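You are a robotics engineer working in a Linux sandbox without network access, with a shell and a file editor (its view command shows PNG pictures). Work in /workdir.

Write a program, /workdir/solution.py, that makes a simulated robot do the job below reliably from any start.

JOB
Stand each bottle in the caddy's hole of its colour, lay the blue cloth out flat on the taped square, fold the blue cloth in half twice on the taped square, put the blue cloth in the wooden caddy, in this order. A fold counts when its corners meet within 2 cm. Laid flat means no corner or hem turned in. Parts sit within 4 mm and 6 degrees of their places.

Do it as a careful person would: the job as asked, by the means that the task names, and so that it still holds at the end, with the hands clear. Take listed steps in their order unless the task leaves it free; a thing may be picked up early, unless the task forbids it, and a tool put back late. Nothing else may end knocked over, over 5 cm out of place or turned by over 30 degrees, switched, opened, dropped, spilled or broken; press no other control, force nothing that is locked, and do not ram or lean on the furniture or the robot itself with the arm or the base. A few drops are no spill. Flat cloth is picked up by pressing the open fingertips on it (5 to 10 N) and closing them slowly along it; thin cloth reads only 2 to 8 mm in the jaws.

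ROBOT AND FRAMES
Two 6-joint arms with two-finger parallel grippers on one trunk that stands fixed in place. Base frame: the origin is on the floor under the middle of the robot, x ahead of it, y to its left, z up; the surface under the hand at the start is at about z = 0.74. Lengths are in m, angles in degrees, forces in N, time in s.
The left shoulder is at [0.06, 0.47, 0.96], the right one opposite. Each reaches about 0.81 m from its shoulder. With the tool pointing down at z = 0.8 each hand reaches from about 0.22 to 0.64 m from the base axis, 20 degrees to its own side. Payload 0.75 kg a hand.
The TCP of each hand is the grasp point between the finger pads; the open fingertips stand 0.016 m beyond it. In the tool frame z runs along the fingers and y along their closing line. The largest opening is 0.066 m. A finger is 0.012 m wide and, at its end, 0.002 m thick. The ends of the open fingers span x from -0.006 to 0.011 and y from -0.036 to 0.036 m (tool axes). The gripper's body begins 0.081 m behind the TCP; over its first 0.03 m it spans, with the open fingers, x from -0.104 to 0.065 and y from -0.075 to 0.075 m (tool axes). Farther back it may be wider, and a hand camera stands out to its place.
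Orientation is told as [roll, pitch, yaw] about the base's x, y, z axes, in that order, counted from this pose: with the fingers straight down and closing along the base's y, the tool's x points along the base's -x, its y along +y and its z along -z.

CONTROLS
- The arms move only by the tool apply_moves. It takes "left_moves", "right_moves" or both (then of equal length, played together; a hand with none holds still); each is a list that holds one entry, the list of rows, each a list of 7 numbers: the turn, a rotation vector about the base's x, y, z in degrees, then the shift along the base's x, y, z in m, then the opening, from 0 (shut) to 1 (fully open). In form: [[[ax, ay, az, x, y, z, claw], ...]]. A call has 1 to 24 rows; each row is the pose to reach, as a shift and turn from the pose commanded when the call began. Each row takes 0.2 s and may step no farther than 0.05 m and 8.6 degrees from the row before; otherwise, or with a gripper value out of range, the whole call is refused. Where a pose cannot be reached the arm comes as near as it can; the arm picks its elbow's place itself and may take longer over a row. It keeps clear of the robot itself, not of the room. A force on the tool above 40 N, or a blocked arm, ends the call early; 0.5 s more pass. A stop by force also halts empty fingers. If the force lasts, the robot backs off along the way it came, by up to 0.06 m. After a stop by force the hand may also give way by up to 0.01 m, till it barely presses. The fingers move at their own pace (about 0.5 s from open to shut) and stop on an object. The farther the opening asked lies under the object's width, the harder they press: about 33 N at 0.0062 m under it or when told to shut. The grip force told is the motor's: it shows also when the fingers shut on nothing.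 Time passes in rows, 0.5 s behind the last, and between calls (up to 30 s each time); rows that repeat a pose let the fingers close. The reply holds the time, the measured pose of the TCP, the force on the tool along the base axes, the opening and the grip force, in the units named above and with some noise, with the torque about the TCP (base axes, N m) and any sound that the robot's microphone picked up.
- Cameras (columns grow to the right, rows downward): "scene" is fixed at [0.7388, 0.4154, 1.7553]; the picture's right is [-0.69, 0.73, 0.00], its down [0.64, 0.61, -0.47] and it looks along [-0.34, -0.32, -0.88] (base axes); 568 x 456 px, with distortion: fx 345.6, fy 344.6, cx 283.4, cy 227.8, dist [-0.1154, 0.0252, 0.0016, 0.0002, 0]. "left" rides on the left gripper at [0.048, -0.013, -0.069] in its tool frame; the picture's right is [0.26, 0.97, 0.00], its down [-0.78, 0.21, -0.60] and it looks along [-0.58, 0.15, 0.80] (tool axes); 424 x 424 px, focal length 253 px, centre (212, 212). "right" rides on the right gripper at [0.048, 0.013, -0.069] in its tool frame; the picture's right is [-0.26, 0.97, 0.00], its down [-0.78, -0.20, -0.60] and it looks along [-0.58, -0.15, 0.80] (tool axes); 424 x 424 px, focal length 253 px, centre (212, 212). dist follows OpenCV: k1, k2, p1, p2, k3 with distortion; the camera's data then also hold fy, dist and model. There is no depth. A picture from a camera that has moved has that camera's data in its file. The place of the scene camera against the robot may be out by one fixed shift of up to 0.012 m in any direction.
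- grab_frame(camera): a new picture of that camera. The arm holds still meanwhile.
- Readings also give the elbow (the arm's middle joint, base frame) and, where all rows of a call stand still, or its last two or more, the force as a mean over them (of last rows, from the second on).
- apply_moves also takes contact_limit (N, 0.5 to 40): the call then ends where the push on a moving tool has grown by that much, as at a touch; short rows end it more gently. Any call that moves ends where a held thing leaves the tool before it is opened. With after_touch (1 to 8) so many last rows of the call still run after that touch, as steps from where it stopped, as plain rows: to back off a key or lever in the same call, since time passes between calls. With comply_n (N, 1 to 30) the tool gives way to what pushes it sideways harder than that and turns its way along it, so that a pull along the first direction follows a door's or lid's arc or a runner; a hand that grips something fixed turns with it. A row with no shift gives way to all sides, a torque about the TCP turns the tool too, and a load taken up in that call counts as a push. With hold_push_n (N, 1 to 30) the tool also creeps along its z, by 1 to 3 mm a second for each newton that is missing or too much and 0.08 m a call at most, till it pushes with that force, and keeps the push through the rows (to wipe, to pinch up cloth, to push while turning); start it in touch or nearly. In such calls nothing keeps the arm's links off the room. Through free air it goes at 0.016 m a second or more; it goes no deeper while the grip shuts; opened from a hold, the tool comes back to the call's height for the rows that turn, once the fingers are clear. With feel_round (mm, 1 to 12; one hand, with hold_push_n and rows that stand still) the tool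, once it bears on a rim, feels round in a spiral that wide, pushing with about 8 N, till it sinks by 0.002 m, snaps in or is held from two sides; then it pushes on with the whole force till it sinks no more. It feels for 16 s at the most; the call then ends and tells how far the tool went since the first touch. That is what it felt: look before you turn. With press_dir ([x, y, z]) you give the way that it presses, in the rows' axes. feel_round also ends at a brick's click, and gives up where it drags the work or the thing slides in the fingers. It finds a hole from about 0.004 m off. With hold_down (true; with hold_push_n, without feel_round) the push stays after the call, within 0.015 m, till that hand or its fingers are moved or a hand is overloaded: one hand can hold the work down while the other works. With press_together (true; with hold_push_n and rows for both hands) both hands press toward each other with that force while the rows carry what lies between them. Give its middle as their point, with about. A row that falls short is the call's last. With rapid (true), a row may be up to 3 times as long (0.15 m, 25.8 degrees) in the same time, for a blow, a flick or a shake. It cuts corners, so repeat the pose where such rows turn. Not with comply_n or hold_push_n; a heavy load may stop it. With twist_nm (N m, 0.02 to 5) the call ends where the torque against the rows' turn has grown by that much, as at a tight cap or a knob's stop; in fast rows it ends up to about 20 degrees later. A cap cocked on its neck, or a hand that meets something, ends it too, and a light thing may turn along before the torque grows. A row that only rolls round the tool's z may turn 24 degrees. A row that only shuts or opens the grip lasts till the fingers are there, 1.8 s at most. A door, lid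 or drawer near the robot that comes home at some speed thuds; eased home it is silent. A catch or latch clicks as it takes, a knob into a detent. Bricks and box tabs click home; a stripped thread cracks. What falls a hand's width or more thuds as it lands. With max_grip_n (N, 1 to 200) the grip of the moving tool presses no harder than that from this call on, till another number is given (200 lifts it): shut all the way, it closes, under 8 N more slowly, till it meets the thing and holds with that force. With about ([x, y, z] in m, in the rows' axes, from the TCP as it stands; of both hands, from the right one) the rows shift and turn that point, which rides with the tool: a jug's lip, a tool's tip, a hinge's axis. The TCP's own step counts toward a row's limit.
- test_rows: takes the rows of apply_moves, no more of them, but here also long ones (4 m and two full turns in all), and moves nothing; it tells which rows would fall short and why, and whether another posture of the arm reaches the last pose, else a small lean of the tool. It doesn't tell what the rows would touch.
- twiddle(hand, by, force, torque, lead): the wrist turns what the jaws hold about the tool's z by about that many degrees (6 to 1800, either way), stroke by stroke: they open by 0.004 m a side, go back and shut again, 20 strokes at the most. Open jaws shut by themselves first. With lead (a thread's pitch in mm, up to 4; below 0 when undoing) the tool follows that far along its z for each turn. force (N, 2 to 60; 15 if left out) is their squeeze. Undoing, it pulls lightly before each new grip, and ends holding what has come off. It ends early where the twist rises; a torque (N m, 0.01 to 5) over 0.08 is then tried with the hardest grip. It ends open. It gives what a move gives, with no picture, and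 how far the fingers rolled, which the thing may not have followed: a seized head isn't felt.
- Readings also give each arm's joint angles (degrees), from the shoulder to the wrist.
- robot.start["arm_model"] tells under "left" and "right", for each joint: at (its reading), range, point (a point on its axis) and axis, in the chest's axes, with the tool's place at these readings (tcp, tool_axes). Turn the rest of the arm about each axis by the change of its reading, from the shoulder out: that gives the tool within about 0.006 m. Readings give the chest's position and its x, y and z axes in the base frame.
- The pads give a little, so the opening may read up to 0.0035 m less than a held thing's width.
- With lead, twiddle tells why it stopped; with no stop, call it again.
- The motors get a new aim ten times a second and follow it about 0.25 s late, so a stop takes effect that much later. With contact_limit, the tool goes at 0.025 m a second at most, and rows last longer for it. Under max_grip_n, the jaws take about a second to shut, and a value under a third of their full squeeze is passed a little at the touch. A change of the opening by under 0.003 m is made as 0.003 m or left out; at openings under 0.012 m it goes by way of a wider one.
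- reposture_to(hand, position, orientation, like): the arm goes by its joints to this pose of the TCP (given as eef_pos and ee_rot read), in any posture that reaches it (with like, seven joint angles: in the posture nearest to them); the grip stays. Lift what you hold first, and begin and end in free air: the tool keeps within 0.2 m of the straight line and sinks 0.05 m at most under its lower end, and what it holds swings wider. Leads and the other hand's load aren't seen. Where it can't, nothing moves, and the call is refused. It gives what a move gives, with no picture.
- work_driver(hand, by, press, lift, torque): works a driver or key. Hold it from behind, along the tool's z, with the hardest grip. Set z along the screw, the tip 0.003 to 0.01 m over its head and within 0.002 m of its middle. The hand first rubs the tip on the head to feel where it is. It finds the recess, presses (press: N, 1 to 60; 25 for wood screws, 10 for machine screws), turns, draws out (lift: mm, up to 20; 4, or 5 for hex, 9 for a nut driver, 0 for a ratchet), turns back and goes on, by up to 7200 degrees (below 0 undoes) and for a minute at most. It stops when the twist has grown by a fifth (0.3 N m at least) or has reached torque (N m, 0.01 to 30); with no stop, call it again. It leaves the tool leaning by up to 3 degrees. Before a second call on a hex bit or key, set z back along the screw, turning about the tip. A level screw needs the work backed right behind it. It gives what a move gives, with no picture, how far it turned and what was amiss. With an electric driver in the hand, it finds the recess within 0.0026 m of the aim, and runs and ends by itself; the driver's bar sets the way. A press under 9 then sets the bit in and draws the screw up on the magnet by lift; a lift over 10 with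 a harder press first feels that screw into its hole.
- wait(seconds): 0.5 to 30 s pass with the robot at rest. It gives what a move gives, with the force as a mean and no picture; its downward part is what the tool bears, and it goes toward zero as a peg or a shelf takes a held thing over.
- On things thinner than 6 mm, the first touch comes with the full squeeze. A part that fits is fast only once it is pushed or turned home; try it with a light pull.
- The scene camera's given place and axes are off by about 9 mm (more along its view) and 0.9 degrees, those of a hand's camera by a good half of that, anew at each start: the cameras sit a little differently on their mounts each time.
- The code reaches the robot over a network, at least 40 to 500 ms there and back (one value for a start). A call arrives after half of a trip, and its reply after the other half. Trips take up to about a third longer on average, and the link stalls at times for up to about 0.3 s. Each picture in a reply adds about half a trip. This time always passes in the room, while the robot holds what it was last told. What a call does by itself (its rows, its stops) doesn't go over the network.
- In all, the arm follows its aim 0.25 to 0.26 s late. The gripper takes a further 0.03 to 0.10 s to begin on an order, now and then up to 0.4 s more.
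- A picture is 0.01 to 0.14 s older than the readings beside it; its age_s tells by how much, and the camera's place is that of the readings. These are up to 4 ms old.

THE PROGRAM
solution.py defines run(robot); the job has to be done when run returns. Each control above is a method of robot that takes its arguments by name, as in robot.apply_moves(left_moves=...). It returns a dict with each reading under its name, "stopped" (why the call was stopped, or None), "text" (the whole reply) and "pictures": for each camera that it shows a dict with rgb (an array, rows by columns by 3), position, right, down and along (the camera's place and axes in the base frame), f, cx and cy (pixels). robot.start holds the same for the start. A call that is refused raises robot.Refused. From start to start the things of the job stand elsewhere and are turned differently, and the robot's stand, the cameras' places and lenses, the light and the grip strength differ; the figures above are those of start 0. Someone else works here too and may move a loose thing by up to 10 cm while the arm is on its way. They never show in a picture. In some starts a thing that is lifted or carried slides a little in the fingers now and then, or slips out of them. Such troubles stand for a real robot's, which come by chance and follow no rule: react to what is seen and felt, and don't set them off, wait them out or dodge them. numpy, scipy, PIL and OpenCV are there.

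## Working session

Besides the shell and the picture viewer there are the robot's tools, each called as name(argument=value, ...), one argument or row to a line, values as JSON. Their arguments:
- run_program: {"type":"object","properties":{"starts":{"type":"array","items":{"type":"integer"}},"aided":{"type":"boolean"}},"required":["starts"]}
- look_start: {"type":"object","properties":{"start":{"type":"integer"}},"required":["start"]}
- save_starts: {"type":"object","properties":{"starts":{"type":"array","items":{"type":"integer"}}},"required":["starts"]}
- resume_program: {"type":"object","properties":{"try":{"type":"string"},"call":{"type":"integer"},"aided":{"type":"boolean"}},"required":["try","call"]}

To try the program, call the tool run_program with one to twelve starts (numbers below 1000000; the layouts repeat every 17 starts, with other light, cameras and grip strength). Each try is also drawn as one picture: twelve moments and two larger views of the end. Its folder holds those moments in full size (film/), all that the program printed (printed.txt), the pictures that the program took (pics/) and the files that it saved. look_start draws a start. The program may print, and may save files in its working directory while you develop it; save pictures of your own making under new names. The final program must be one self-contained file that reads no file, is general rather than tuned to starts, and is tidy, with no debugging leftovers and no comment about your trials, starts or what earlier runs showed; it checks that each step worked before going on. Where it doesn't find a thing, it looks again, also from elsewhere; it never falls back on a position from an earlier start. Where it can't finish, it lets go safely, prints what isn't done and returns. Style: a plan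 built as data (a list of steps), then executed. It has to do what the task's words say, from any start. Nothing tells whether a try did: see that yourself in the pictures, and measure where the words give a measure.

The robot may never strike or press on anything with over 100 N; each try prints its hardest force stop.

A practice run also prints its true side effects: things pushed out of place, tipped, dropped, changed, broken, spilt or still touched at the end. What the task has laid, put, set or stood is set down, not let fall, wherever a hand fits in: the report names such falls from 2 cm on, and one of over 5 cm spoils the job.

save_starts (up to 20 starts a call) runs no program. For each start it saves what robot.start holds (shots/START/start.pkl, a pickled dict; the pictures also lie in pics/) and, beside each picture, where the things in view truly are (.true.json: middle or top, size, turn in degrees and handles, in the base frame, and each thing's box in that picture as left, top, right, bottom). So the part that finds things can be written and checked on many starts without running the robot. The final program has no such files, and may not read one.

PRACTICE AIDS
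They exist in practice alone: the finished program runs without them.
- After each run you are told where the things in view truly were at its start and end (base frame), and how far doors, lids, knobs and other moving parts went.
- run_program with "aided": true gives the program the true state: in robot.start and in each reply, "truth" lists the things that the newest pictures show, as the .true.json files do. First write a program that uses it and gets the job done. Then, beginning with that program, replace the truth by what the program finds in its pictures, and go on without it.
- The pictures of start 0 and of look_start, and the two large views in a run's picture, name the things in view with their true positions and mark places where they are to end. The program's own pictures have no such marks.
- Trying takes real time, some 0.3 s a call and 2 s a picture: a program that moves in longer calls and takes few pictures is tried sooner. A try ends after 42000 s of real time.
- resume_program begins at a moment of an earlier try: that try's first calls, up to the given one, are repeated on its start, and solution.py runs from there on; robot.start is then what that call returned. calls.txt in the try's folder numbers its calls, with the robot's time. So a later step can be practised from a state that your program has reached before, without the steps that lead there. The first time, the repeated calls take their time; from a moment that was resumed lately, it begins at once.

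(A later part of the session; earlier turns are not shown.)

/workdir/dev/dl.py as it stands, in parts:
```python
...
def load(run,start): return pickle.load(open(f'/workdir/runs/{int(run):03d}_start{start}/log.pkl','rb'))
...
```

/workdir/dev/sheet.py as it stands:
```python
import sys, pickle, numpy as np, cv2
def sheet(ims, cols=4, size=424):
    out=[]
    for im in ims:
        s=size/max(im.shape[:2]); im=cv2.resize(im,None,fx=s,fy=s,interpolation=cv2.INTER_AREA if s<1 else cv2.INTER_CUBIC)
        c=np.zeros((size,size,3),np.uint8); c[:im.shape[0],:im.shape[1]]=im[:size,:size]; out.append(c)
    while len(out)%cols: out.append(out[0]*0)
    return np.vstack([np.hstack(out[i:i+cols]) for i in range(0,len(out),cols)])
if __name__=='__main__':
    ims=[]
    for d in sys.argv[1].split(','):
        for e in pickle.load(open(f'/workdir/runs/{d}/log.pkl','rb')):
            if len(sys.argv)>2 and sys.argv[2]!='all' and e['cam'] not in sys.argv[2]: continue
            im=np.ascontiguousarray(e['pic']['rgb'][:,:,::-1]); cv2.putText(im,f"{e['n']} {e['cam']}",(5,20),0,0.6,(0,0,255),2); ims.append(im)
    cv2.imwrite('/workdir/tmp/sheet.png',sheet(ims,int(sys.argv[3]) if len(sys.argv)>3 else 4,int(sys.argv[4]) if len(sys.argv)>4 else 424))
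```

run_program(
  starts=[0,1,2,3,4,5,6,7],
  aided=true,
)

```text
start 0: the program ran to its end; ended at 157 s after 94 calls; force stops 0; side effects: none; picture: runs/006_start0/film.png
truly, at the start (base frame, m): white squeeze bottle middle [0.373, -0.534, 0.794], turned 179.0 degrees; violet squeeze bottle middle [0.285, -0.23, 0.794], turned 158.0 degrees; teal squeeze bottle middle [0.278, -0.46, 0.794], turned 123.0 degrees; black squeeze bottle middle [0.276, -0.34, 0.794], turned 120.0 degrees; blue cloth middle [0.598, 0.306, 0.754], its own corners [[0.627, 0.316, 0.741], [0.674, 0.26, 0.743], [0.549, 0.376, 0.774], [0.543, 0.421, 0.741]], 31% lying open; taped square top [0.432, 0.0, 0.74], turned -90.0 degrees; wooden caddy top [0.475, -0.35, 0.745], turned -90.0 degrees; yellow t-shirt middle [0.367, 0.338, 0.762], its own corners (two of the hem, then the upper outer ends) [[0.344, 0.389, 0.743], [0.373, 0.334, 0.742], [0.305, 0.306, 0.741], [0.482, 0.382, 0.741]], the middle of its top edge [0.402, 0.293, 0.742], 22% lying open; wooden caddy middle [0.447, -0.35, 0.756], turned -90.0 degrees
truly, at the end (base frame, m): white squeeze bottle middle [0.373, -0.534, 0.794], turned 179.0 degrees; violet squeeze bottle middle [0.285, -0.23, 0.794], turned 158.0 degrees; teal squeeze bottle middle [0.278, -0.46, 0.794], turned 123.0 degrees; black squeeze bottle middle [0.276, -0.34, 0.794], turned 120.0 degrees; blue cloth middle [0.496, -0.038, 0.754], its own corners [[0.459, -0.035, 0.752], [0.609, -0.158, 0.76], [0.4, -0.048, 0.741], [0.445, 0.093, 0.742]], 37% lying open; taped square top [0.432, 0.0, 0.74], turned -90.0 degrees; wooden caddy top [0.475, -0.35, 0.745], turned -90.0 degrees; yellow t-shirt middle [0.367,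 0.338, 0.762], its own corners (two of the hem, then the upper outer ends) [[0.344, 0.389, 0.743], [0.373, 0.334, 0.742], [0.305, 0.306, 0.741], [0.482, 0.382, 0.741]], the middle of its top edge [0.402, 0.293, 0.742], 22% lying open; wooden caddy middle [0.447, -0.35, 0.756], turned -90.0 degrees

start 1: the program ran to its end; ended at 195 s after 94 calls; force stops 0; side effects: none; picture: runs/006_start1/film.png
truly, at the start (base frame, m): white squeeze bottle middle [0.284, -0.398, 0.794], turned 175.0 degrees; violet squeeze bottle middle [0.278, -0.226, 0.794], turned -119.0 degrees; teal squeeze bottle middle [0.374, -0.544, 0.794], turned -143.0 degrees; black squeeze bottle middle [0.291, -0.319, 0.794], turned 98.0 degrees; blue cloth middle [0.594, 0.363, 0.754], its own corners [[0.625, 0.37, 0.741], [0.676, 0.319, 0.746], [0.557, 0.425, 0.743], [0.476, 0.422, 0.747]], 30% lying open; taped square top [0.432, 0.0, 0.74], turned -90.0 degrees; wooden caddy top [0.475, -0.35, 0.745], turned -90.0 degrees; wooden caddy middle [0.447, -0.35, 0.756], turned -90.0 degrees; yellow t-shirt middle [0.367, 0.338, 0.762], its own corners (two of the hem, then the upper outer ends) [[0.344, 0.389, 0.743], [0.373, 0.334, 0.742], [0.305, 0.306, 0.741], [0.482, 0.382, 0.741]], the middle of its top edge [0.402, 0.293, 0.742], 22% lying open
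truly, at the end (base frame, m): white squeeze bottle middle [0.284, -0.398, 0.794], turned 175.0 degrees; violet squeeze bottle middle [0.278, -0.226, 0.794], turned -119.0 degrees; teal squeeze bottle middle [0.374, -0.544, 0.794], turned -143.0 degrees; black squeeze bottle middle [0.291, -0.319, 0.794], turned 98.0 degrees; blue cloth middle [0.453, -0.053, 0.75], its own corners [[0.585, -0.152, 0.741], [0.447, -0.013, 0.741], [0.292, -0.034, 0.741], [0.495, 0.013, 0.743]], 40% lying open; taped square top [0.432, 0.0, 0.74], turned -90.0 degrees; wooden caddy top [0.475, -0.35, 0.745], turned -90.0 degrees; yellow t-shirt middle [0.367, 0.338, 0.762], its own corners (two of the hem, then the upper outer ends) [[0.344, 0.389, 0.743], [0.373, 0.334, 0.742], [0.305, 0.306, 0.741], [0.482, 0.382, 0.742]], the middle of its top edge [0.402, 0.293, 0.742], 22% lying open; wooden caddy middle [0.447, -0.35, 0.756], turned -90.0 degrees

start 2: the program ran to its end; ended at 162 s after 91 calls; force stops 0; side effects: none; picture: runs/006_start2/film.png
truly, at the start (base frame, m): white squeeze bottle middle [0.273, -0.344, 0.794], turned -15.0 degrees; violet squeeze bottle middle [0.272, -0.252, 0.794], turned -152.0 degrees; teal squeeze bottle middle [0.26, -0.41, 0.794], turned 95.0 degrees; black squeeze bottle middle [0.329, -0.507, 0.794], turned 132.0 degrees; blue cloth middle [0.6, 0.335, 0.754], its own corners [[0.644, 0.372, 0.741], [0.694, 0.321, 0.748], [0.484, 0.256, 0.741], [0.487, 0.41, 0.743]], 42% lying open; taped square top [0.432, 0.0, 0.74], turned -90.0 degrees; wooden caddy top [0.475, -0.35, 0.745], turned -90.0 degrees; wooden caddy middle [0.447, -0.35, 0.756], turned -90.0 degrees; yellow t-shirt middle [0.367,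 0.338, 0.762], its own corners (two of the hem, then the upper outer ends) [[0.344, 0.389, 0.743], [0.373, 0.334, 0.742], [0.305, 0.306, 0.741], [0.482, 0.382, 0.741]], the middle of its top edge [0.402, 0.293, 0.742], 22% lying open
truly, at the end (base frame, m): white squeeze bottle middle [0.273, -0.344, 0.794], turned -15.0 degrees; violet squeeze bottle middle [0.272, -0.252, 0.794], turned -152.0 degrees; teal squeeze bottle middle [0.26, -0.41, 0.794], turned 95.0 degrees; black squeeze bottle middle [0.329, -0.507, 0.794], turned 132.0 degrees; blue cloth middle [0.445, 0.087, 0.745], its own corners [[0.326, 0.196, 0.741], [0.379, -0.064, 0.755], [0.374, 0.045, 0.742], [0.54, 0.206, 0.761]], 66% lying open; taped square top [0.432, 0.0, 0.74], turned -90.0 degrees; wooden caddy top [0.475, -0.35, 0.745], turned -90.0 degrees; yellow t-shirt middle [0.367, 0.338, 0.762], its own corners (two of the hem, then the upper outer ends) [[0.344, 0.389, 0.743], [0.373, 0.334, 0.742], [0.305, 0.306, 0.741], [0.482, 0.382, 0.741]], the middle of its top edge [0.402, 0.293, 0.742], 22% lying open; wooden caddy middle [0.447, -0.35, 0.756], turned -90.0 degrees

start 3: the program ran to its end; ended at 208 s after 92 calls; force stops 0; side effects: none; picture: runs/006_start3/film.png
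truly, at the start (base frame, m): white squeeze bottle middle [0.279, -0.382, 0.794], turned -180.0 degrees; violet squeeze bottle middle [0.289, -0.243, 0.794], turned 179.0 degrees; teal squeeze bottle middle [0.269, -0.492, 0.794], turned 163.0 degrees; black squeeze bottle middle [0.28, -0.326, 0.794], turned 83.0 degrees; blue cloth middle [0.623, 0.334, 0.756], its own corners [[0.648, 0.353, 0.741], [0.702, 0.3, 0.742], [0.635, 0.268, 0.743], [0.522, 0.42, 0.741]], 35% lying open; taped square top [0.432, 0.0, 0.74], turned -90.0 degrees; wooden caddy top [0.475, -0.35, 0.745], turned -90.0 degrees; wooden caddy middle [0.447, -0.35, 0.756], turned -90.0 degrees; yellow t-shirt middle [0.367, 0.338, 0.762], its own corners (two of the hem, then the upper outer ends) [[0.344, 0.389, 0.743], [0.373, 0.334, 0.742], [0.305, 0.306, 0.741], [0.482, 0.382, 0.741]], the middle of its top edge [0.402, 0.293, 0.742], 22% lying open; folded yellow t-shirt middle [0.755, -0.113, 0.771], turned -89.0 degrees; folded yellow t-shirt middle [0.753, -0.11, 0.75], turned -91.0 degrees
truly, at the end (base frame, m): white squeeze bottle middle [0.279, -0.382, 0.794], turned -180.0 degrees; violet squeeze bottle middle [0.289, -0.243, 0.794], turned 179.0 degrees; teal squeeze bottle middle [0.269, -0.492, 0.794], turned 163.0 degrees; black squeeze bottle middle [0.28, -0.326, 0.794], turned 83.0 degrees; blue cloth middle [0.462, -0.035, 0.753], its own corners [[0.562, -0.155, 0.764], [0.425, 0.051, 0.757], [0.31, 0.032, 0.741], [0.497, -0.043, 0.741]], 36% lying open; taped square top [0.432, 0.0, 0.74], turned -90.0 degrees; wooden caddy top [0.475, -0.35, 0.745], turned -90.0 degrees; yellow t-shirt middle [0.367, 0.338, 0.762], its own corners (two of the hem, then the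 upper outer ends) [[0.344, 0.389, 0.743], [0.373, 0.334, 0.742], [0.305, 0.306, 0.741], [0.482, 0.382, 0.741]], the middle of its top edge [0.402, 0.293, 0.742], 22% lying open; wooden caddy middle [0.447, -0.35, 0.756], turned -90.0 degrees

start 4: the program ran to its end; ended at 182 s after 92 calls; force stops 0; side effects: none; picture: runs/006_start4/film.png
truly, at the start (base frame, m): white squeeze bottle middle [0.262, -0.423, 0.794], turned -178.0 degrees; violet squeeze bottle middle [0.267, -0.244, 0.794], turned -176.0 degrees; teal squeeze bottle middle [0.321, -0.581, 0.794], turned -15.0 degrees; black squeeze bottle middle [0.277, -0.345, 0.794], turned -172.0 degrees; blue cloth middle [0.567, 0.361, 0.757], its own corners [[0.593, 0.371, 0.741], [0.634, 0.263, 0.763], [0.587, 0.404, 0.767], [0.513, 0.47, 0.742]], 31% lying open; taped square top [0.432, 0.0, 0.74], turned -90.0 degrees; wooden caddy top [0.475, -0.35, 0.745], turned -90.0 degrees; wooden caddy middle [0.447, -0.35, 0.756], turned -90.0 degrees; yellow t-shirt middle [0.367, 0.338, 0.762], its own corners (two of the hem, then the upper outer ends) [[0.344, 0.389, 0.743], [0.373, 0.334, 0.742], [0.305, 0.306, 0.741], [0.482, 0.382, 0.741]], the middle of its top edge [0.402, 0.293, 0.742], 22% lying open
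truly, at the end (base frame, m): white squeeze bottle middle [0.262, -0.423, 0.794], turned -178.0 degrees; violet squeeze bottle middle [0.267, -0.244, 0.794], turned -176.0 degrees; teal squeeze bottle middle [0.321, -0.581, 0.794], turned -15.0 degrees; black squeeze bottle middle [0.277, -0.345, 0.794], turned -172.0 degrees; blue cloth middle [0.466, -0.023, 0.751], its own corners [[0.373, -0.008, 0.75], [0.422, 0.061, 0.741], [0.394, -0.022, 0.741], [0.563, -0.119, 0.742]], 38% lying open; taped square top [0.432, 0.0, 0.74], turned -90.0 degrees; wooden caddy top [0.475, -0.35, 0.745], turned -90.0 degrees; yellow t-shirt middle [0.367, 0.338, 0.762], its own corners (two of the hem, then the upper outer ends) [[0.344, 0.389, 0.743], [0.373, 0.334, 0.742], [0.305, 0.306, 0.741], [0.482, 0.382, 0.741]], the middle of its top edge [0.402, 0.293, 0.742], 22% lying open; wooden caddy middle [0.447, -0.35, 0.756], turned -90.0 degrees

start 5: the program ran to its end; ended at 199 s after 92 calls; force stops 0; side effects: none; picture: runs/006_start5/film.png
truly, at the start (base frame, m): white squeeze bottle middle [0.276, -0.516, 0.794], turned -152.0 degrees; violet squeeze bottle middle [0.338, -0.51, 0.794], turned -76.0 degrees; teal squeeze bottle middle [0.28, -0.378, 0.794], turned -115.0 degrees; black squeeze bottle middle [0.271, -0.316, 0.794], turned 177.0 degrees; blue cloth middle [0.596, 0.331, 0.756], its own corners [[0.639, 0.333, 0.741], [0.644, 0.198, 0.741], [0.507, 0.393, 0.776], [0.528, 0.427, 0.741]], 39% lying open; taped square top [0.432, 0.0, 0.74], turned -90.0 degrees; wooden caddy top [0.475, -0.35, 0.745], turned -90.0 degrees; wooden caddy middle [0.447, -0.35, 0.756], turned -90.0 degrees; yellow t-shirt middle [0.367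, 0.338, 0.762], its own corners (two of the hem, then the upper outer ends) [[0.344, 0.389, 0.743], [0.373, 0.334, 0.742], [0.305, 0.306, 0.741], [0.482, 0.382, 0.741]], the middle of its top edge [0.402, 0.293, 0.742], 22% lying open
truly, at the end (base frame, m): white squeeze bottle middle [0.276, -0.516, 0.794], turned -152.0 degrees; violet squeeze bottle middle [0.338, -0.51, 0.794], turned -76.0 degrees; teal squeeze bottle middle [0.28, -0.378, 0.794], turned -115.0 degrees; black squeeze bottle middle [0.271, -0.316, 0.794], turned 177.0 degrees; blue cloth middle [0.429, 0.076, 0.755], its own corners [[0.384, 0.079, 0.743], [0.498, 0.055, 0.741], [0.359, -0.016, 0.744], [0.388, -0.001, 0.744]], 29% lying open; taped square top [0.432, 0.0, 0.74], turned -90.0 degrees; wooden caddy top [0.475, -0.35, 0.745], turned -90.0 degrees; yellow t-shirt middle [0.367, 0.338, 0.762], its own corners (two of the hem, then the upper outer ends) [[0.344, 0.389, 0.743], [0.373, 0.334, 0.742], [0.305, 0.306, 0.741], [0.482, 0.382, 0.741]], the middle of its top edge [0.402, 0.293, 0.742], 22% lying open; wooden caddy middle [0.447, -0.35, 0.756], turned -90.0 degrees

start 6: the program ran to its end; ended at 167 s after 92 calls; force stops 0; side effects: none; picture: runs/006_start6/film.png
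truly, at the start (base frame, m): white squeeze bottle middle [0.298, -0.535, 0.794], turned 150.0 degrees; violet squeeze bottle middle [0.272, -0.218, 0.794], turned -29.0 degrees; teal squeeze bottle middle [0.29, -0.399, 0.794], turned -151.0 degrees; black squeeze bottle middle [0.271, -0.299, 0.794], turned -49.0 degrees; blue cloth middle [0.616, 0.323, 0.758], its own corners [[0.647, 0.342, 0.741], [0.705, 0.318, 0.743], [0.512, 0.32, 0.764], [0.514, 0.376, 0.741]], 28% lying open; taped square top [0.432, 0.0, 0.74], turned -90.0 degrees; wooden caddy top [0.475, -0.35, 0.745], turned -90.0 degrees; wooden caddy middle [0.447, -0.35, 0.756], turned -90.0 degrees; yellow t-shirt middle [0.367, 0.338, 0.762], its own corners (two of the hem, then the upper outer ends) [[0.344, 0.389, 0.743], [0.373, 0.334, 0.742], [0.305, 0.306, 0.741], [0.482, 0.382, 0.741]], the middle of its top edge [0.402, 0.293, 0.742], 22% lying open; folded yellow t-shirt middle [0.755, -0.113, 0.771], turned -89.0 degrees; folded yellow t-shirt middle [0.753, -0.11, 0.75], turned -91.0 degrees
truly, at the end (base frame, m): white squeeze bottle middle [0.298, -0.535, 0.794], turned 150.0 degrees; violet squeeze bottle middle [0.272, -0.218, 0.794], turned -29.0 degrees; teal squeeze bottle middle [0.29, -0.399, 0.794], turned -151.0 degrees; black squeeze bottle middle [0.271, -0.299, 0.794], turned -49.0 degrees; blue cloth middle [0.469, 0.096, 0.746], its own corners [[0.358, 0.08, 0.744], [0.388, -0.044, 0.75], [0.528, 0.127, 0.741], [0.577, 0.183, 0.757]], 60% lying open; taped square top [0.432, 0.0, 0.74], turned -90.0 degrees; wooden caddy top [0.475, -0.35, 0.745], turned -90.0 degrees; yellow t-shirt middle [0.367, 0.338, 0.762], its own corners (two of the hem, then the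 upper outer ends) [[0.344, 0.389, 0.743], [0.373, 0.334, 0.742], [0.305, 0.306, 0.741], [0.482, 0.382, 0.741]], the middle of its top edge [0.402, 0.293, 0.742], 22% lying open; wooden caddy middle [0.447, -0.35, 0.756], turned -90.0 degrees

start 7: the program ran to its end; ended at 111 s after 93 calls; force stops 14, the hardest at 40 N; side effects: none; picture: runs/006_start7/film.png
truly, at the start (base frame, m): white squeeze bottle middle [0.281, -0.391, 0.794], turned -109.0 degrees; violet squeeze bottle middle [0.271, -0.213, 0.794], turned -37.0 degrees; teal squeeze bottle middle [0.373, -0.566, 0.794], turned 80.0 degrees; black squeeze bottle middle [0.283, -0.311, 0.794], turned 166.0 degrees; blue cloth middle [0.624, 0.342, 0.758], its own corners [[0.656, 0.337, 0.741], [0.698, 0.29, 0.743], [0.625, 0.294, 0.758], [0.539, 0.437, 0.741]], 28% lying open; taped square top [0.432, 0.0, 0.74], turned -90.0 degrees; wooden caddy top [0.475, -0.35, 0.745], turned -90.0 degrees; wooden caddy middle [0.447, -0.35, 0.756], turned -90.0 degrees; yellow t-shirt middle [0.367, 0.338, 0.762], its own corners (two of the hem, then the upper outer ends) [[0.344, 0.389, 0.743], [0.373, 0.334, 0.742], [0.305, 0.306, 0.741], [0.482, 0.382, 0.741]], the middle of its top edge [0.402, 0.293, 0.742], 22% lying open
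truly, at the end (base frame, m): white squeeze bottle middle [0.281, -0.391, 0.794], turned -109.0 degrees; violet squeeze bottle middle [0.271, -0.213, 0.794], turned -37.0 degrees; teal squeeze bottle middle [0.373, -0.566, 0.794], turned 80.0 degrees; black squeeze bottle middle [0.283, -0.311, 0.794], turned 166.0 degrees; blue cloth middle [0.624, 0.342, 0.758], its own corners [[0.656, 0.337, 0.741], [0.698, 0.29, 0.743], [0.625, 0.294, 0.758], [0.539, 0.437, 0.741]], 28% lying open; taped square top [0.432, 0.0, 0.74], turned -90.0 degrees; wooden caddy top [0.475, -0.35, 0.745], turned -90.0 degrees; yellow t-shirt middle [0.367, 0.338, 0.762], its own corners (two of the hem, then the upper outer ends) [[0.344, 0.389, 0.743], [0.373, 0.334, 0.742], [0.305, 0.306, 0.741], [0.482, 0.382, 0.741]], the middle of its top edge [0.402, 0.293, 0.742], 22% lying open; wooden caddy middle [0.447, -0.35, 0.756], turned -90.0 degrees; folded yellow t-shirt middle [0.753, -0.11, 0.75], turned -91.0 degrees; folded yellow t-shirt middle [0.755, -0.113, 0.771], turned -89.0 degrees
```

```bash
cd /workdir; head -30 runs/006_start7/out.txt | cut -c1-200; for s in 0 1 2 3 4 5 6; do echo s$s; grep -E "TRIAL|CYCLE|TROUBLE|real sec" runs/006_start$s/out.txt | sed -E 's/^\[[^]]*\] //; s/CYCLE [0-9] open ([0-9.]+).*/  -> \1/' | tr '\n' ' ' | sed 's/TRIAL/\n/g'; echo; done
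```

```text
[8 t=10.5] pressed left p [0.1348 0.3558 0.8981] miss mm [-57.2  13.8 156.1] deg 16.8 F [-8.7  2.3  0.4] op 0.066
[10 t=12.8] shut left p [0.1336 0.3566 0.8914] miss mm [ 3.2  0.9 -3.4] deg 0.6 F [-0.6  0.   0.7] op 0.0
[11 t=15.3] lifted left p [0.1725 0.3469 0.8817] miss mm [-19.5   4.9  91.7] deg 11.0 F [-0.6  0.4  1.2] op 0.0
[13 t=16.6] STOPPED stopped in row 3 (left hand): the force on the tool passed its limit at 40 N (the readings are from after the stop); the commanded pose is now the measured one
[13 t=16.6]     ['stops so far: 1, the hardest at 40 N', 'stopped in row 3 (left hand): the force on the tool passed its limit at 40 N (the readings are from after the stop); the commanded pose is now
[14 t=16.6] hanging [[76, 19, -139], [118, -28, -137], [45, -24, -122], [-41, 119, -139]]
[15 t=17.9]     ['left hand out of reach, approached as far as the arm can: row 1 (row 1: joint 2, 3 at its end (1 is at the shoulder); short by 0.021 m and 3.0 degrees)', 'stops so far: 1, the hardes
[16 t=18.8]     ['left hand out of reach, approached as far as the arm can: row 1 (row 1: joint 2, 3 at its end (1 is at the shoulder); short by 0.046 m and 6.0 degrees)', 'stops so far: 1, the hardes
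[18 t=18.8] CYCLE 0 open 0.28 [[224, 337, 1], [266, 290, 3], [193, 294, 18], [107, 437, 1]]
[19 t=21.2]     ['left hand out of reach, approached as far as the arm can: row 1 (row 1: joint 2, 3 at its end (1 is at the shoulder); short by 0.047 m and 4.0 degrees)', 'stops so far: 1, the hardes
[19 t=21.2] pressed left p [0.1265 0.2992 0.8835] miss mm [-60.9  -7.7 141.5] deg 40.7 F [11.3 -4.   3.4] op 0.0657
[21 t=23.6] STOPPED stopped in row 7 (left hand): the force on the tool passed its limit at 40 N (the readings are from after the stop); the commanded pose is now the measured one
[21 t=23.6]     ['stops so far: 2, the hardest at 40 N', 'stopped in row 7 (left hand): the force on the tool passed its limit at 40 N (the readings are from after the stop); the commanded pose is now
[21 t=23.6] shut left p [0.1247 0.299  0.8803] miss mm [0. 0. 0.] deg 0.0 F [-4.4  1.9 -1.8] op 0.0
[22 t=24.8] STOPPED stopped in row 4 (left hand): the force on the tool passed its limit at 40 N (the readings are from after the stop); the commanded pose is now the measured one
[22 t=24.8]     ['stops so far: 3, the hardest at 40 N', 'stopped in row 4 (left hand): the force on the tool passed its limit at 40 N (the readings are from after the stop); the commanded pose is now
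[22 t=24.8] lifted left p [0.1256 0.3068 0.8843] miss mm [0. 0. 0.] deg 0.0 F [10.4 -2.8  2.6] op 0.0
[23 t=24.8] TRIAL 0 left corner 2 angle 113 z 0.018 kind 3 lean 0 phi 0 opening 0.0
[24 t=26.5] STOPPED stopped in row 4 (left hand): the force on the tool passed its limit at 40 N (the readings are from after the stop); the commanded pose is now the measured one
[24 t=26.5]     ['left hand out of reach, approached as far as the arm can: row 3 (row 3: joint 2, 3, 5 at its end (1 is at the shoulder); short by 0.027 m and 1.0 degrees)', 'stops so far: 4, the har
[26 t=26.5] hanging [[127, 75, -147], [169, 28, -145], [96, 32, -130], [10, 175, -147]]
[27 t=28.0]     ['left hand out of reach, approached as far as the arm can: row 1 (row 1: joint 2, 3, 5 at its end (1 is at the shoulder); short by 0.021 m and 1.0 degrees)', 'stops so far: 4, the har
[28 t=29.0] STOPPED stopped in row 2 (left hand): the force on the tool passed its limit at 40 N (the readings are from after the stop); the commanded pose is now the measured one
[28 t=29.0]     ['left hand out of reach, approached as far as the arm can: row 1 (row 1: joint 2, 3, 5 at its end (1 is at the shoulder); short by 0.044 m and 8.0 degrees)', 'stops so far: 5, the har
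[30 t=29.0] CYCLE 1 open 0.28 [[224, 337, 1], [266, 290, 3], [193, 294, 18], [107, 437, 1]]
[31 t=32.2] STOPPED stopped in row 7 (left hand): the force on the tool passed its limit at 40 N (the readings are from after the stop); the commanded pose is now the measured one
[31 t=32.2]     ['stops so far: 6, the hardest at 40 N', 'stopped in row 7 (left hand): the force on the tool passed its limit at 40 N (the readings are from after the stop); the commanded pose is now
[31 t=32.2] pressed left p [0.1377 0.4162 0.8886] miss mm [0. 0. 0.] deg 0.0 F [31.4 -2.7  8.2] op 0.0552
[33 t=34.8]     ['stops so far: 6, the hardest at 40 N']
[33 t=34.8] shut left p [0.1376 0.4157 0.8877] miss mm [-0.1 -0.5 -0.9] deg 0.2 F [12.7 -1.4  5.8] op 0.0
s0
  -> 0.24 
 0 right corner 1 angle 83 z 0.024 kind 0 lean 0 phi 180 opening 0.0042   -> 0.44 
 1 right corner 2 angle 68 z 0.001 kind 0 lean 0 phi 0 opening 0.0   -> 0.46 
 2 left corner 3 angle 73 z 0.004 kind 0 lean 0 phi -90 opening 0.0   -> 0.46 
 3 left corner 3 angle 68 z 0.004 kind 1 lean 0 phi 180 opening 0.0022   -> 0.39 
 4 right corner 1 angle 72 z 0.004 kind 1 lean 0 phi 0 opening 0.0   -> 0.39 
 5 right corner 1 angle 62 z 0.007 kind 1 lean 0 phi 90 opening 0.002   -> 0.37 real seconds 1145 
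s1
  -> 0.36 
 0 right corner 3 angle 80 z 0.005 kind 1 lean 0 phi 180 opening 0.0014   -> 0.49 
 1 right corner 0 angle 156 z 0.001 kind 1 lean 0 phi 0 opening 0.0017   -> 0.32 
 2 right corner 0 angle 67 z 0.005 kind 1 lean 0 phi 90 opening 0.0   -> 0.32 
 3 right corner 0 angle 65 z 0.001 kind 2 lean 0 phi 0 opening 0.002   -> 0.49 
 4 right corner 2 angle 78 z 0.001 kind 2 lean 0 phi 0 opening 0.0017   -> 0.39 
 5 right corner 0 angle 115 z 0.005 kind 2 lean 0 phi 90 opening 0.0017   -> 0.4 real seconds 1739 
s2
  -> 0.34 
 0 left corner 2 angle 79 z 0.001 kind 2 lean 0 phi 0 opening 0.0024   -> 0.47 
 1 left corner 1 angle 68 z 0.001 kind 2 lean 20 phi 0 opening 0.0021   -> 0.51 
 2 left corner 2 angle 141 z 0.001 kind 2 lean 0 phi 90 opening 0.0021   -> 0.32 
 3 left corner 3 angle 86 z 0.002 kind 3 lean 0 phi 0 opening 0.0024   -> 0.65 
 4 left corner 0 angle 80 z 0.001 kind 3 lean 0 phi 0 opening 0.0   -> 0.65 
 5 left corner 0 angle 78 z 0.001 kind 3 lean 0 phi 90 opening 0.0   -> 0.66 real seconds 1153 
s3
  -> 0.24 
 0 left corner 1 angle 98 z 0.01 kind 3 lean 0 phi 0 opening 0.0025   -> 0.44 
 1 right corner 3 angle 88 z 0.005 kind 3 lean 0 phi 0 opening 0.0031   -> 0.47 
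 2 right corner 1 angle 196 z 0.001 kind 3 lean 5 phi 90 opening 0.0025   -> 0.37 
 3 right corner 0 angle 158 z 0.001 kind 0 lean 0 phi 180 opening 0.0022   -> 0.3 
 4 left corner 1 angle 88 z 0.021 kind 0 lean 0 phi 0 opening 0.0034   -> 0.23 
 5 right corner 0 angle 77 z 0.008 kind 0 lean 5 phi 90 opening 0.0028   -> 0.36 real seconds 1939 
s4
  -> 0.32 
 0 left corner 2 angle 139 z 0.005 kind 0 lean 0 phi 180 opening 0.0035   -> 0.32 
 1 right corner 1 angle 34 z 0.028 kind 0 lean 0 phi 0 opening 0.001   -> 0.47 
 2 left corner 3 angle 74 z 0.004 kind 0 lean 0 phi -90 opening 0.0028   -> 0.39 
 3 right corner 1 angle 62 z 0.02 kind 1 lean 0 phi 180 opening 0.0018   -> 0.51 
 4 right corner 1 angle 53 z 0.001 kind 1 lean 25 phi 0 opening 0.0018   -> 0.5 
 5 right corner 3 angle 72 z 0.001 kind 1 lean 0 phi 90 opening 0.0018   -> 0.38 real seconds 1532 
s5
  -> 0.29 
 0 left corner 2 angle 89 z 0.007 kind 1 lean 0 phi 180 opening 0.0029   -> 0.28 
 1 left corner 3 angle 61 z 0.011 kind 1 lean 0 phi 0 opening 0.0046   -> 0.27 
 2 right corner 1 angle 125 z 0.001 kind 1 lean 0 phi 90 opening 0.0029   -> 0.36 
 3 left corner 1 angle 79 z 0.008 kind 2 lean 5 phi 0 opening 0.0045   -> 0.34 
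 4 left corner 0 angle 71 z 0.001 kind 2 lean 5 phi 0 opening 0.0022   -> 0.41 
 5 left corner 1 angle 113 z 0.001 kind 2 lean 0 phi 90 opening 0.0032   -> 0.29 real seconds 1887 
s6
  -> 0.27 
 0 left corner 3 angle 92 z 0.001 kind 2 lean 0 phi 0 opening 0.0031   -> 0.41 
 1 left corner 0 angle 68 z 0.001 kind 2 lean 0 phi 0 opening 0.0021   -> 0.41 
 2 left corner 3 angle 63 z 0.001 kind 2 lean 0 phi 90 opening 0.0025   -> 0.46 
 3 left corner 1 angle 78 z 0.004 kind 3 lean 0 phi 0 opening 0.0025   -> 0.63 
 4 left corner 1 angle 116 z 0.01 kind 3 lean 0 phi 90 opening 0.002   -> 0.39 
 5 left corner 3 angle 120 z 0.001 kind 3 lean 0 phi 90 opening 0.0041   -> 0.6 real seconds 1296 
```

```bash
cd /workdir/dev; python3 - <<'EOF'
from dl import *
d=pickle.load(open('../runs/006_start7/calls.pkl','rb'))
for i,(n,k,r) in enumerate(d['calls'][:14]):
    if n=='apply_moves':
        print(i+1,len(k['left_moves'][0]),np.round(k['left_moves'][0][-1],3),r['left_eef_pos'],r['left_ee_rot'],r['left_joint angles'],r['left_elbow'])
k=d['calls'][7][1]; print(np.round(k['left_moves'][0],3))
for e in load(6,7)[:6]: print(e['n'],e['cam'],e['hands']['left'][0],e['view']['p'])
EOF
```

```text
3 14 [  1.336  -0.595 -91.083   0.16    0.113  -0.055   1.   ] [0.4335, 0.1945, 1.0117] [-0.1, 1.1, -91.1] [36.8, 21.9, 0.0, 69.0, -0.8, 89.9, -54.3] [0.194, 0.37, 1.2159]
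7 11 [ 0.946  1.996 78.005  0.182  0.152 -0.091  1.   ] [0.6169, 0.3468, 0.9187] [0.0, 3.1, -13.6] [12.5, 57.4, 0.0, 23.7, -0.1, 102.0, -1.2] [0.3381, 0.408, 1.0719]
8 10 [ 3.172 14.031 -0.027 -0.043  0.009 -0.009  1.   ] [0.5756, 0.3557, 0.9124] [-0.1, 17.4, -13.3] [12.5, 62.6, 0.0, 16.3, -0.1, 118.5, -0.8] [0.3471, 0.406, 1.045]
10 5 [-0.  0. -0. -0. -0. -0.  0.] [0.5746, 0.3564, 0.9056] [0.0, 18.2, -13.2] [12.5, 62.4, 0.0, 18.1, -0.3, 117.7, -0.8] [0.3471, 0.4059, 1.046]
11 9 [ -2.254 -10.209  -0.017   0.037  -0.008  -0.012   0.   ] [0.6107, 0.3473, 0.8969] [-0.1, 7.6, -13.3] [12.6, 66.1, 0.0, 10.9, 0.0, 110.7, -0.8] [0.351, 0.4049, 1.0268]
13 17 [ -6.589  -9.328 -33.25   -0.299  -0.39    0.083   0.   ] [0.5877, 0.3183, 0.8952] [0.6, 12.0, -13.2] [16.0, 69.0, 0.0, 5.9, 0.0, 117.3, 2.7] [0.3502, 0.3869, 1.0118]
[[ 0.396  1.453 -0.031 -0.    -0.001 -0.017  1.   ]
 [ 1.643  7.105 -0.029 -0.02   0.003 -0.015  1.   ]
 [ 2.387 10.473 -0.028 -0.031  0.006 -0.012  1.   ]
 [ 3.064 13.541 -0.028 -0.041  0.008 -0.009  1.   ]
 [ 3.172 14.031 -0.027 -0.043  0.009 -0.009  1.   ]
 [ 3.172 14.031 -0.027 -0.043  0.009 -0.009  1.   ]
 [ 3.172 14.031 -0.027 -0.043  0.009 -0.009  1.   ]
 [ 3.172 14.031 -0.027 -0.043  0.009 -0.009  1.   ]
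 [ 3.172 14.031 -0.027 -0.043  0.009 -0.009  1.   ]
 [ 3.172 14.031 -0.027 -0.043  0.009 -0.009  1.   ]]
1 left [-0.1574  0.0785  1.0495] [-0.2026  0.0646  1.1402]
2 right [-0.1573  0.0783  1.0496] [-0.1537 -0.2566  1.1444]
4 left [0.0004 0.1963 0.9959] [-0.012   0.2417  1.0863]
5 right [0.0005 0.1963 0.9958] [-0.0184 -0.243   1.0805]
6 scene [0.0005 0.1963 0.9958] [-0.8408 -0.4659  1.5008]
9 left [0.1348 0.3558 0.8981] [0.1149 0.3475 0.9982]
```

```bash
cd /workdir; python3 dev/dl.py 6 0,1,2,3,4,6 c1l:plan,c2l:plan,c3l:plan,c4l:plan,c5l:plan,c6l:plan 6 290
```

```text
(no output)
```

View /workdir/tmp/sheet.png

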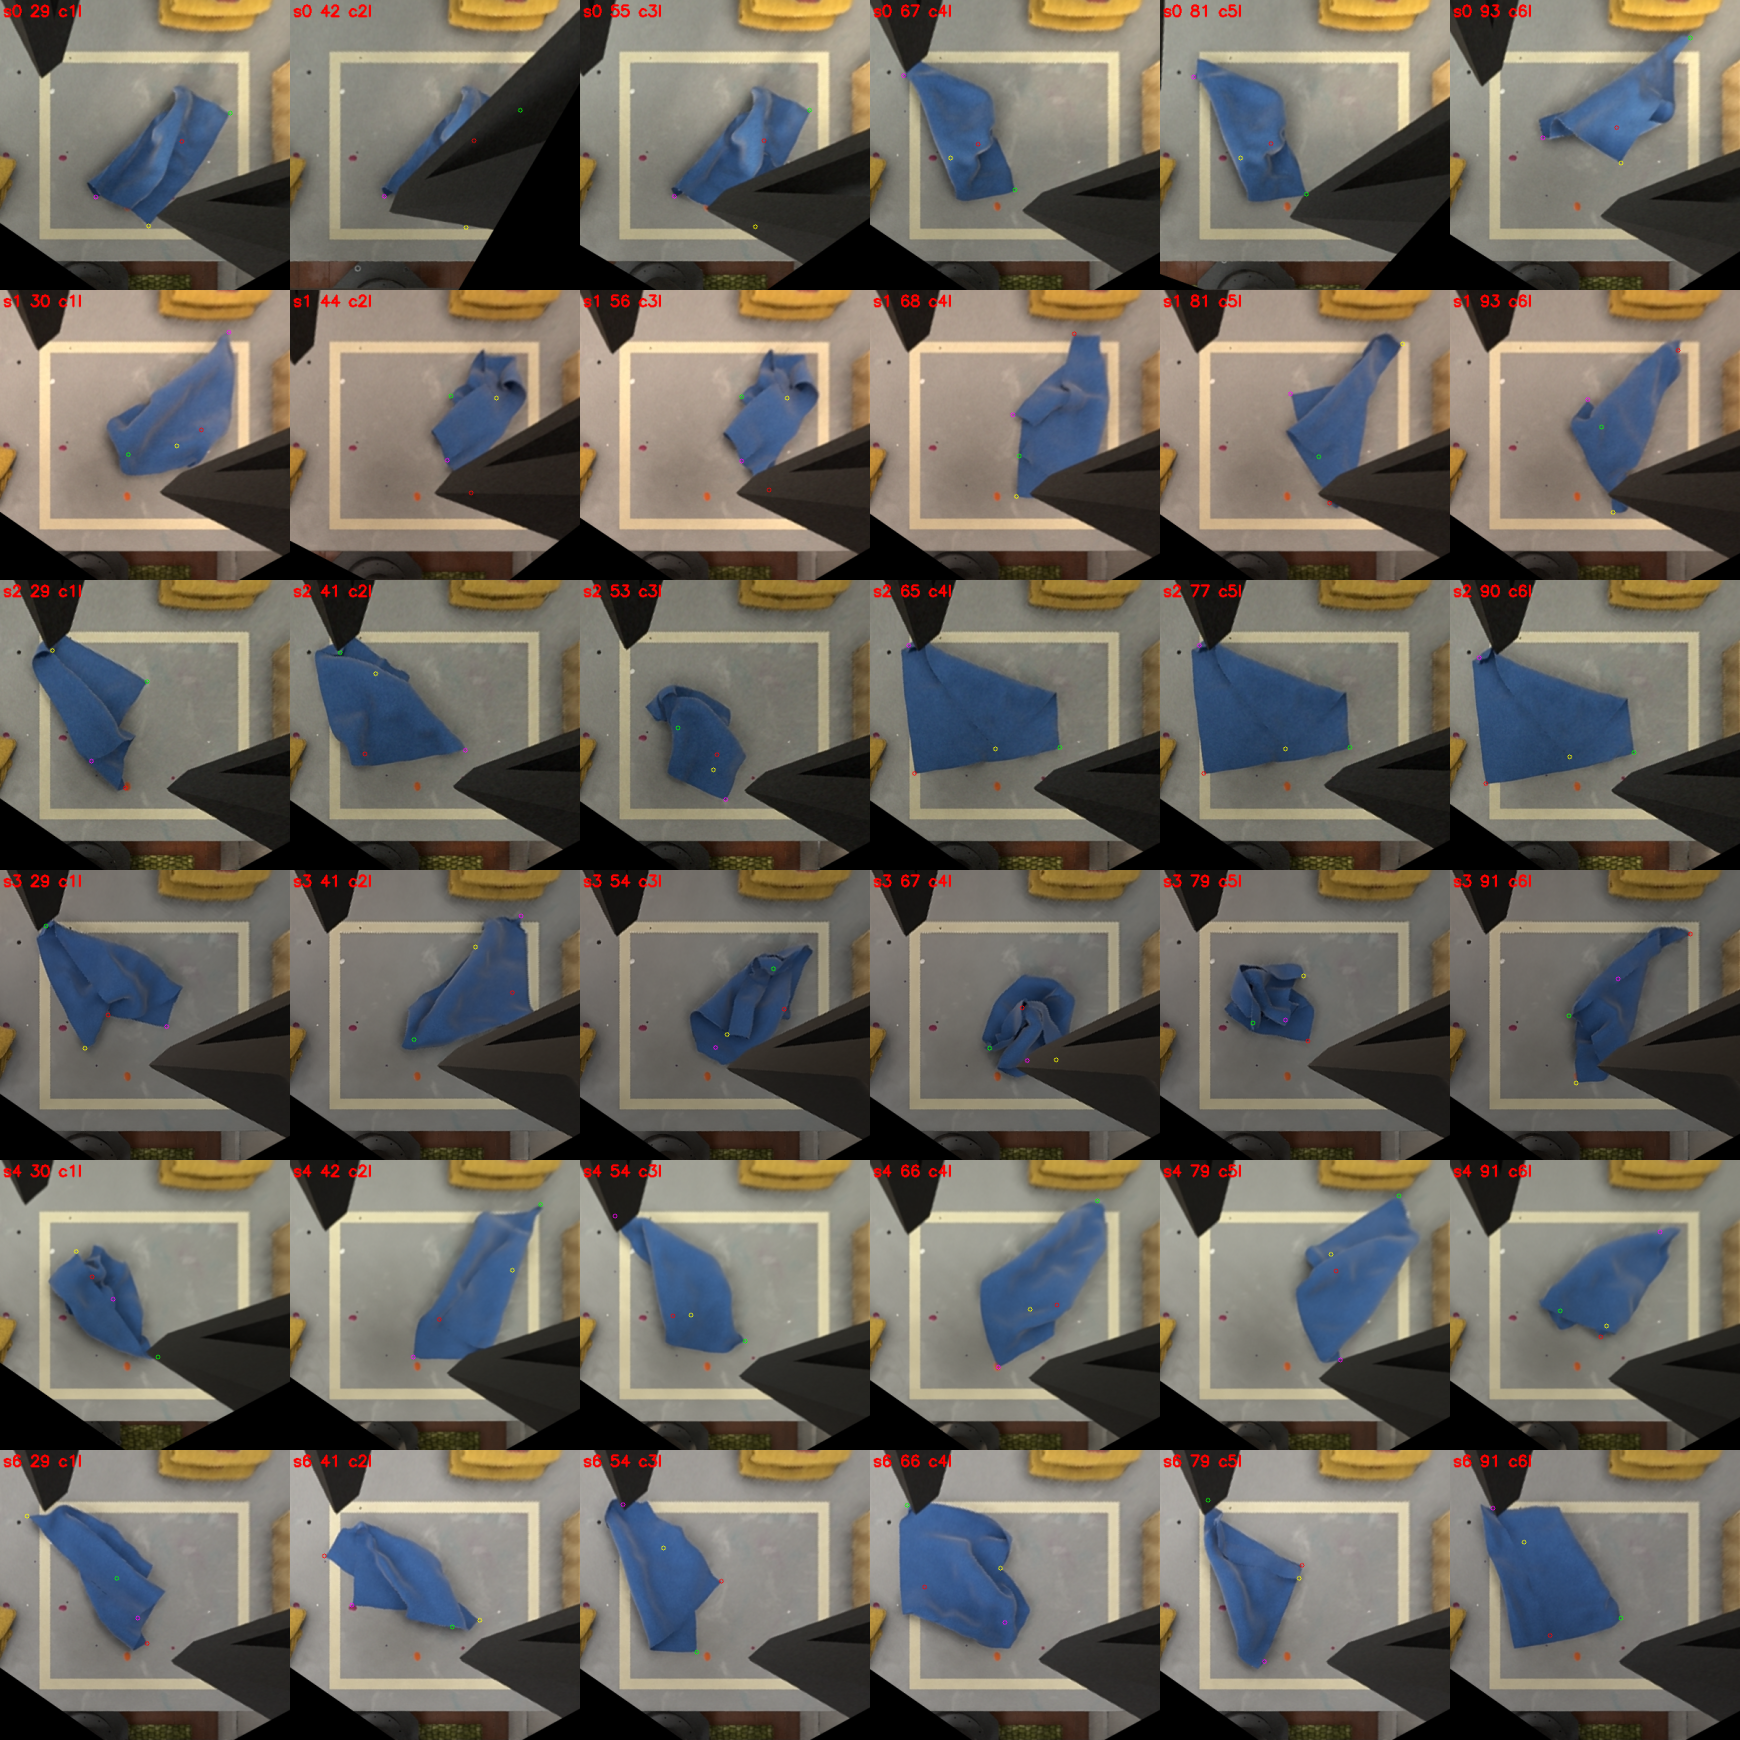

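```bash
cd /workdir; python3 dev/dl.py 6 0,1,2,4,6 c0hang,c1hang,c2hang,c3hang,c4hang,c5hang 6 290; grep -h hanging runs/006_start{1,2,4,6}/out.txt | cut -d' ' -f3- | cut -c1-110
```

```text
hanging [[41, -14, -164], [97, -14, -62], [8, 51, 2], [-27, 24, -156]]
hanging [[13, -66, -218], [-10, 28, -340], [14, -66, -252], [7, -23, 10]]
hanging [[-34, -38, -257], [31, 28, -164], [-16, -2, -76], [-42, 1, -204]]
hanging [[26, -145, -333], [188, -90, -321], [180, -163, -311], [78, -95, -331]]
hanging [[0, 43, 4], [17, -1, -231], [8, -45, -305], [-26, 55, -173]]
hanging [[-29, 1, -312], [-15, 28, -218], [-5, 18, -6], [97, 7, -201]]
hanging [[12, -23, -43], [9, 4, -195], [-23, -34, -291], [14, 40, -219]]
hanging [[47, -5, -35], [12, -77, -88], [-41, 4, -107], [-8, 38, -96]]
hanging [[26, 39, -313], [53, -26, -184], [0, -4, -2], [-38, 49, -220]]
hanging [[22, 43, -201], [-15, -2, -12], [47, -24, -213], [-46, -21, -313]]
hanging [[18, -9, -140], [18, 54, -103], [12, -18, -171], [-60, -9, -172]]
hanging [[-74, -1, -208], [61, -17, -318], [-31, -1, -207], [-3, 2, 7]]
hanging [[40, 234, -345], [84, -21, -331], [85, 87, -343], [257, 243, -325]]
hanging [[23, 246, -339], [76, -14, -325], [71, 95, -338], [237, 256, -319]]
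hanging [[35, 18, -55], [-39, -46, -164], [16, -3, -10], [10, 15, -89]]
hanging [[18, 10, -29], [-2, -96, -112], [34, 43, 37], [65, 12, -80]]
hanging [[-12, -6, -259], [4, -8, 2], [17, -79, -216], [3, -8, -353]]
hanging [[-61, 9, -173], [39, -38, -293], [-21, -14, -195], [-20, 19, 19]]
hanging [[57, -43, -195], [14, -29, -2], [0, -14, -248], [-72, 23, -330]]
hanging [[41, 53, -190], [-23, 8, 4], [22, 9, -220], [20, -82, -305]]
hanging [[-25, 18, -194], [55, 35, -269], [-10, -3, -151], [-6, -30, -9]]
hanging [[61, -4, -99], [74, -41, -36], [-74, 33, -52], [-8, 51, -111]]
hanging [[23, 37, -297], [47, -12, -182], [-23, 22, 9], [-14, -3, -223]]
hanging [[-27, 49, -23], [15, -39, -244], [32, -39, -279], [-19, 39, -109]]
hanging [[26, -77, -181], [10, 41, -315], [106, -8, -194], [8, -5, -11]]
hanging [[33, 35, -233], [3, 1, 13], [26, -56, -188], [19, -21, -328]]
hanging [[87, 37, -216], [-3, 9, 26], [-46, 21, -176], [-14, 6, -298]]
hanging [[-2, -6, -237], [37, -10, -313], [-5, 80, -177], [-1, -2, 2]]
```

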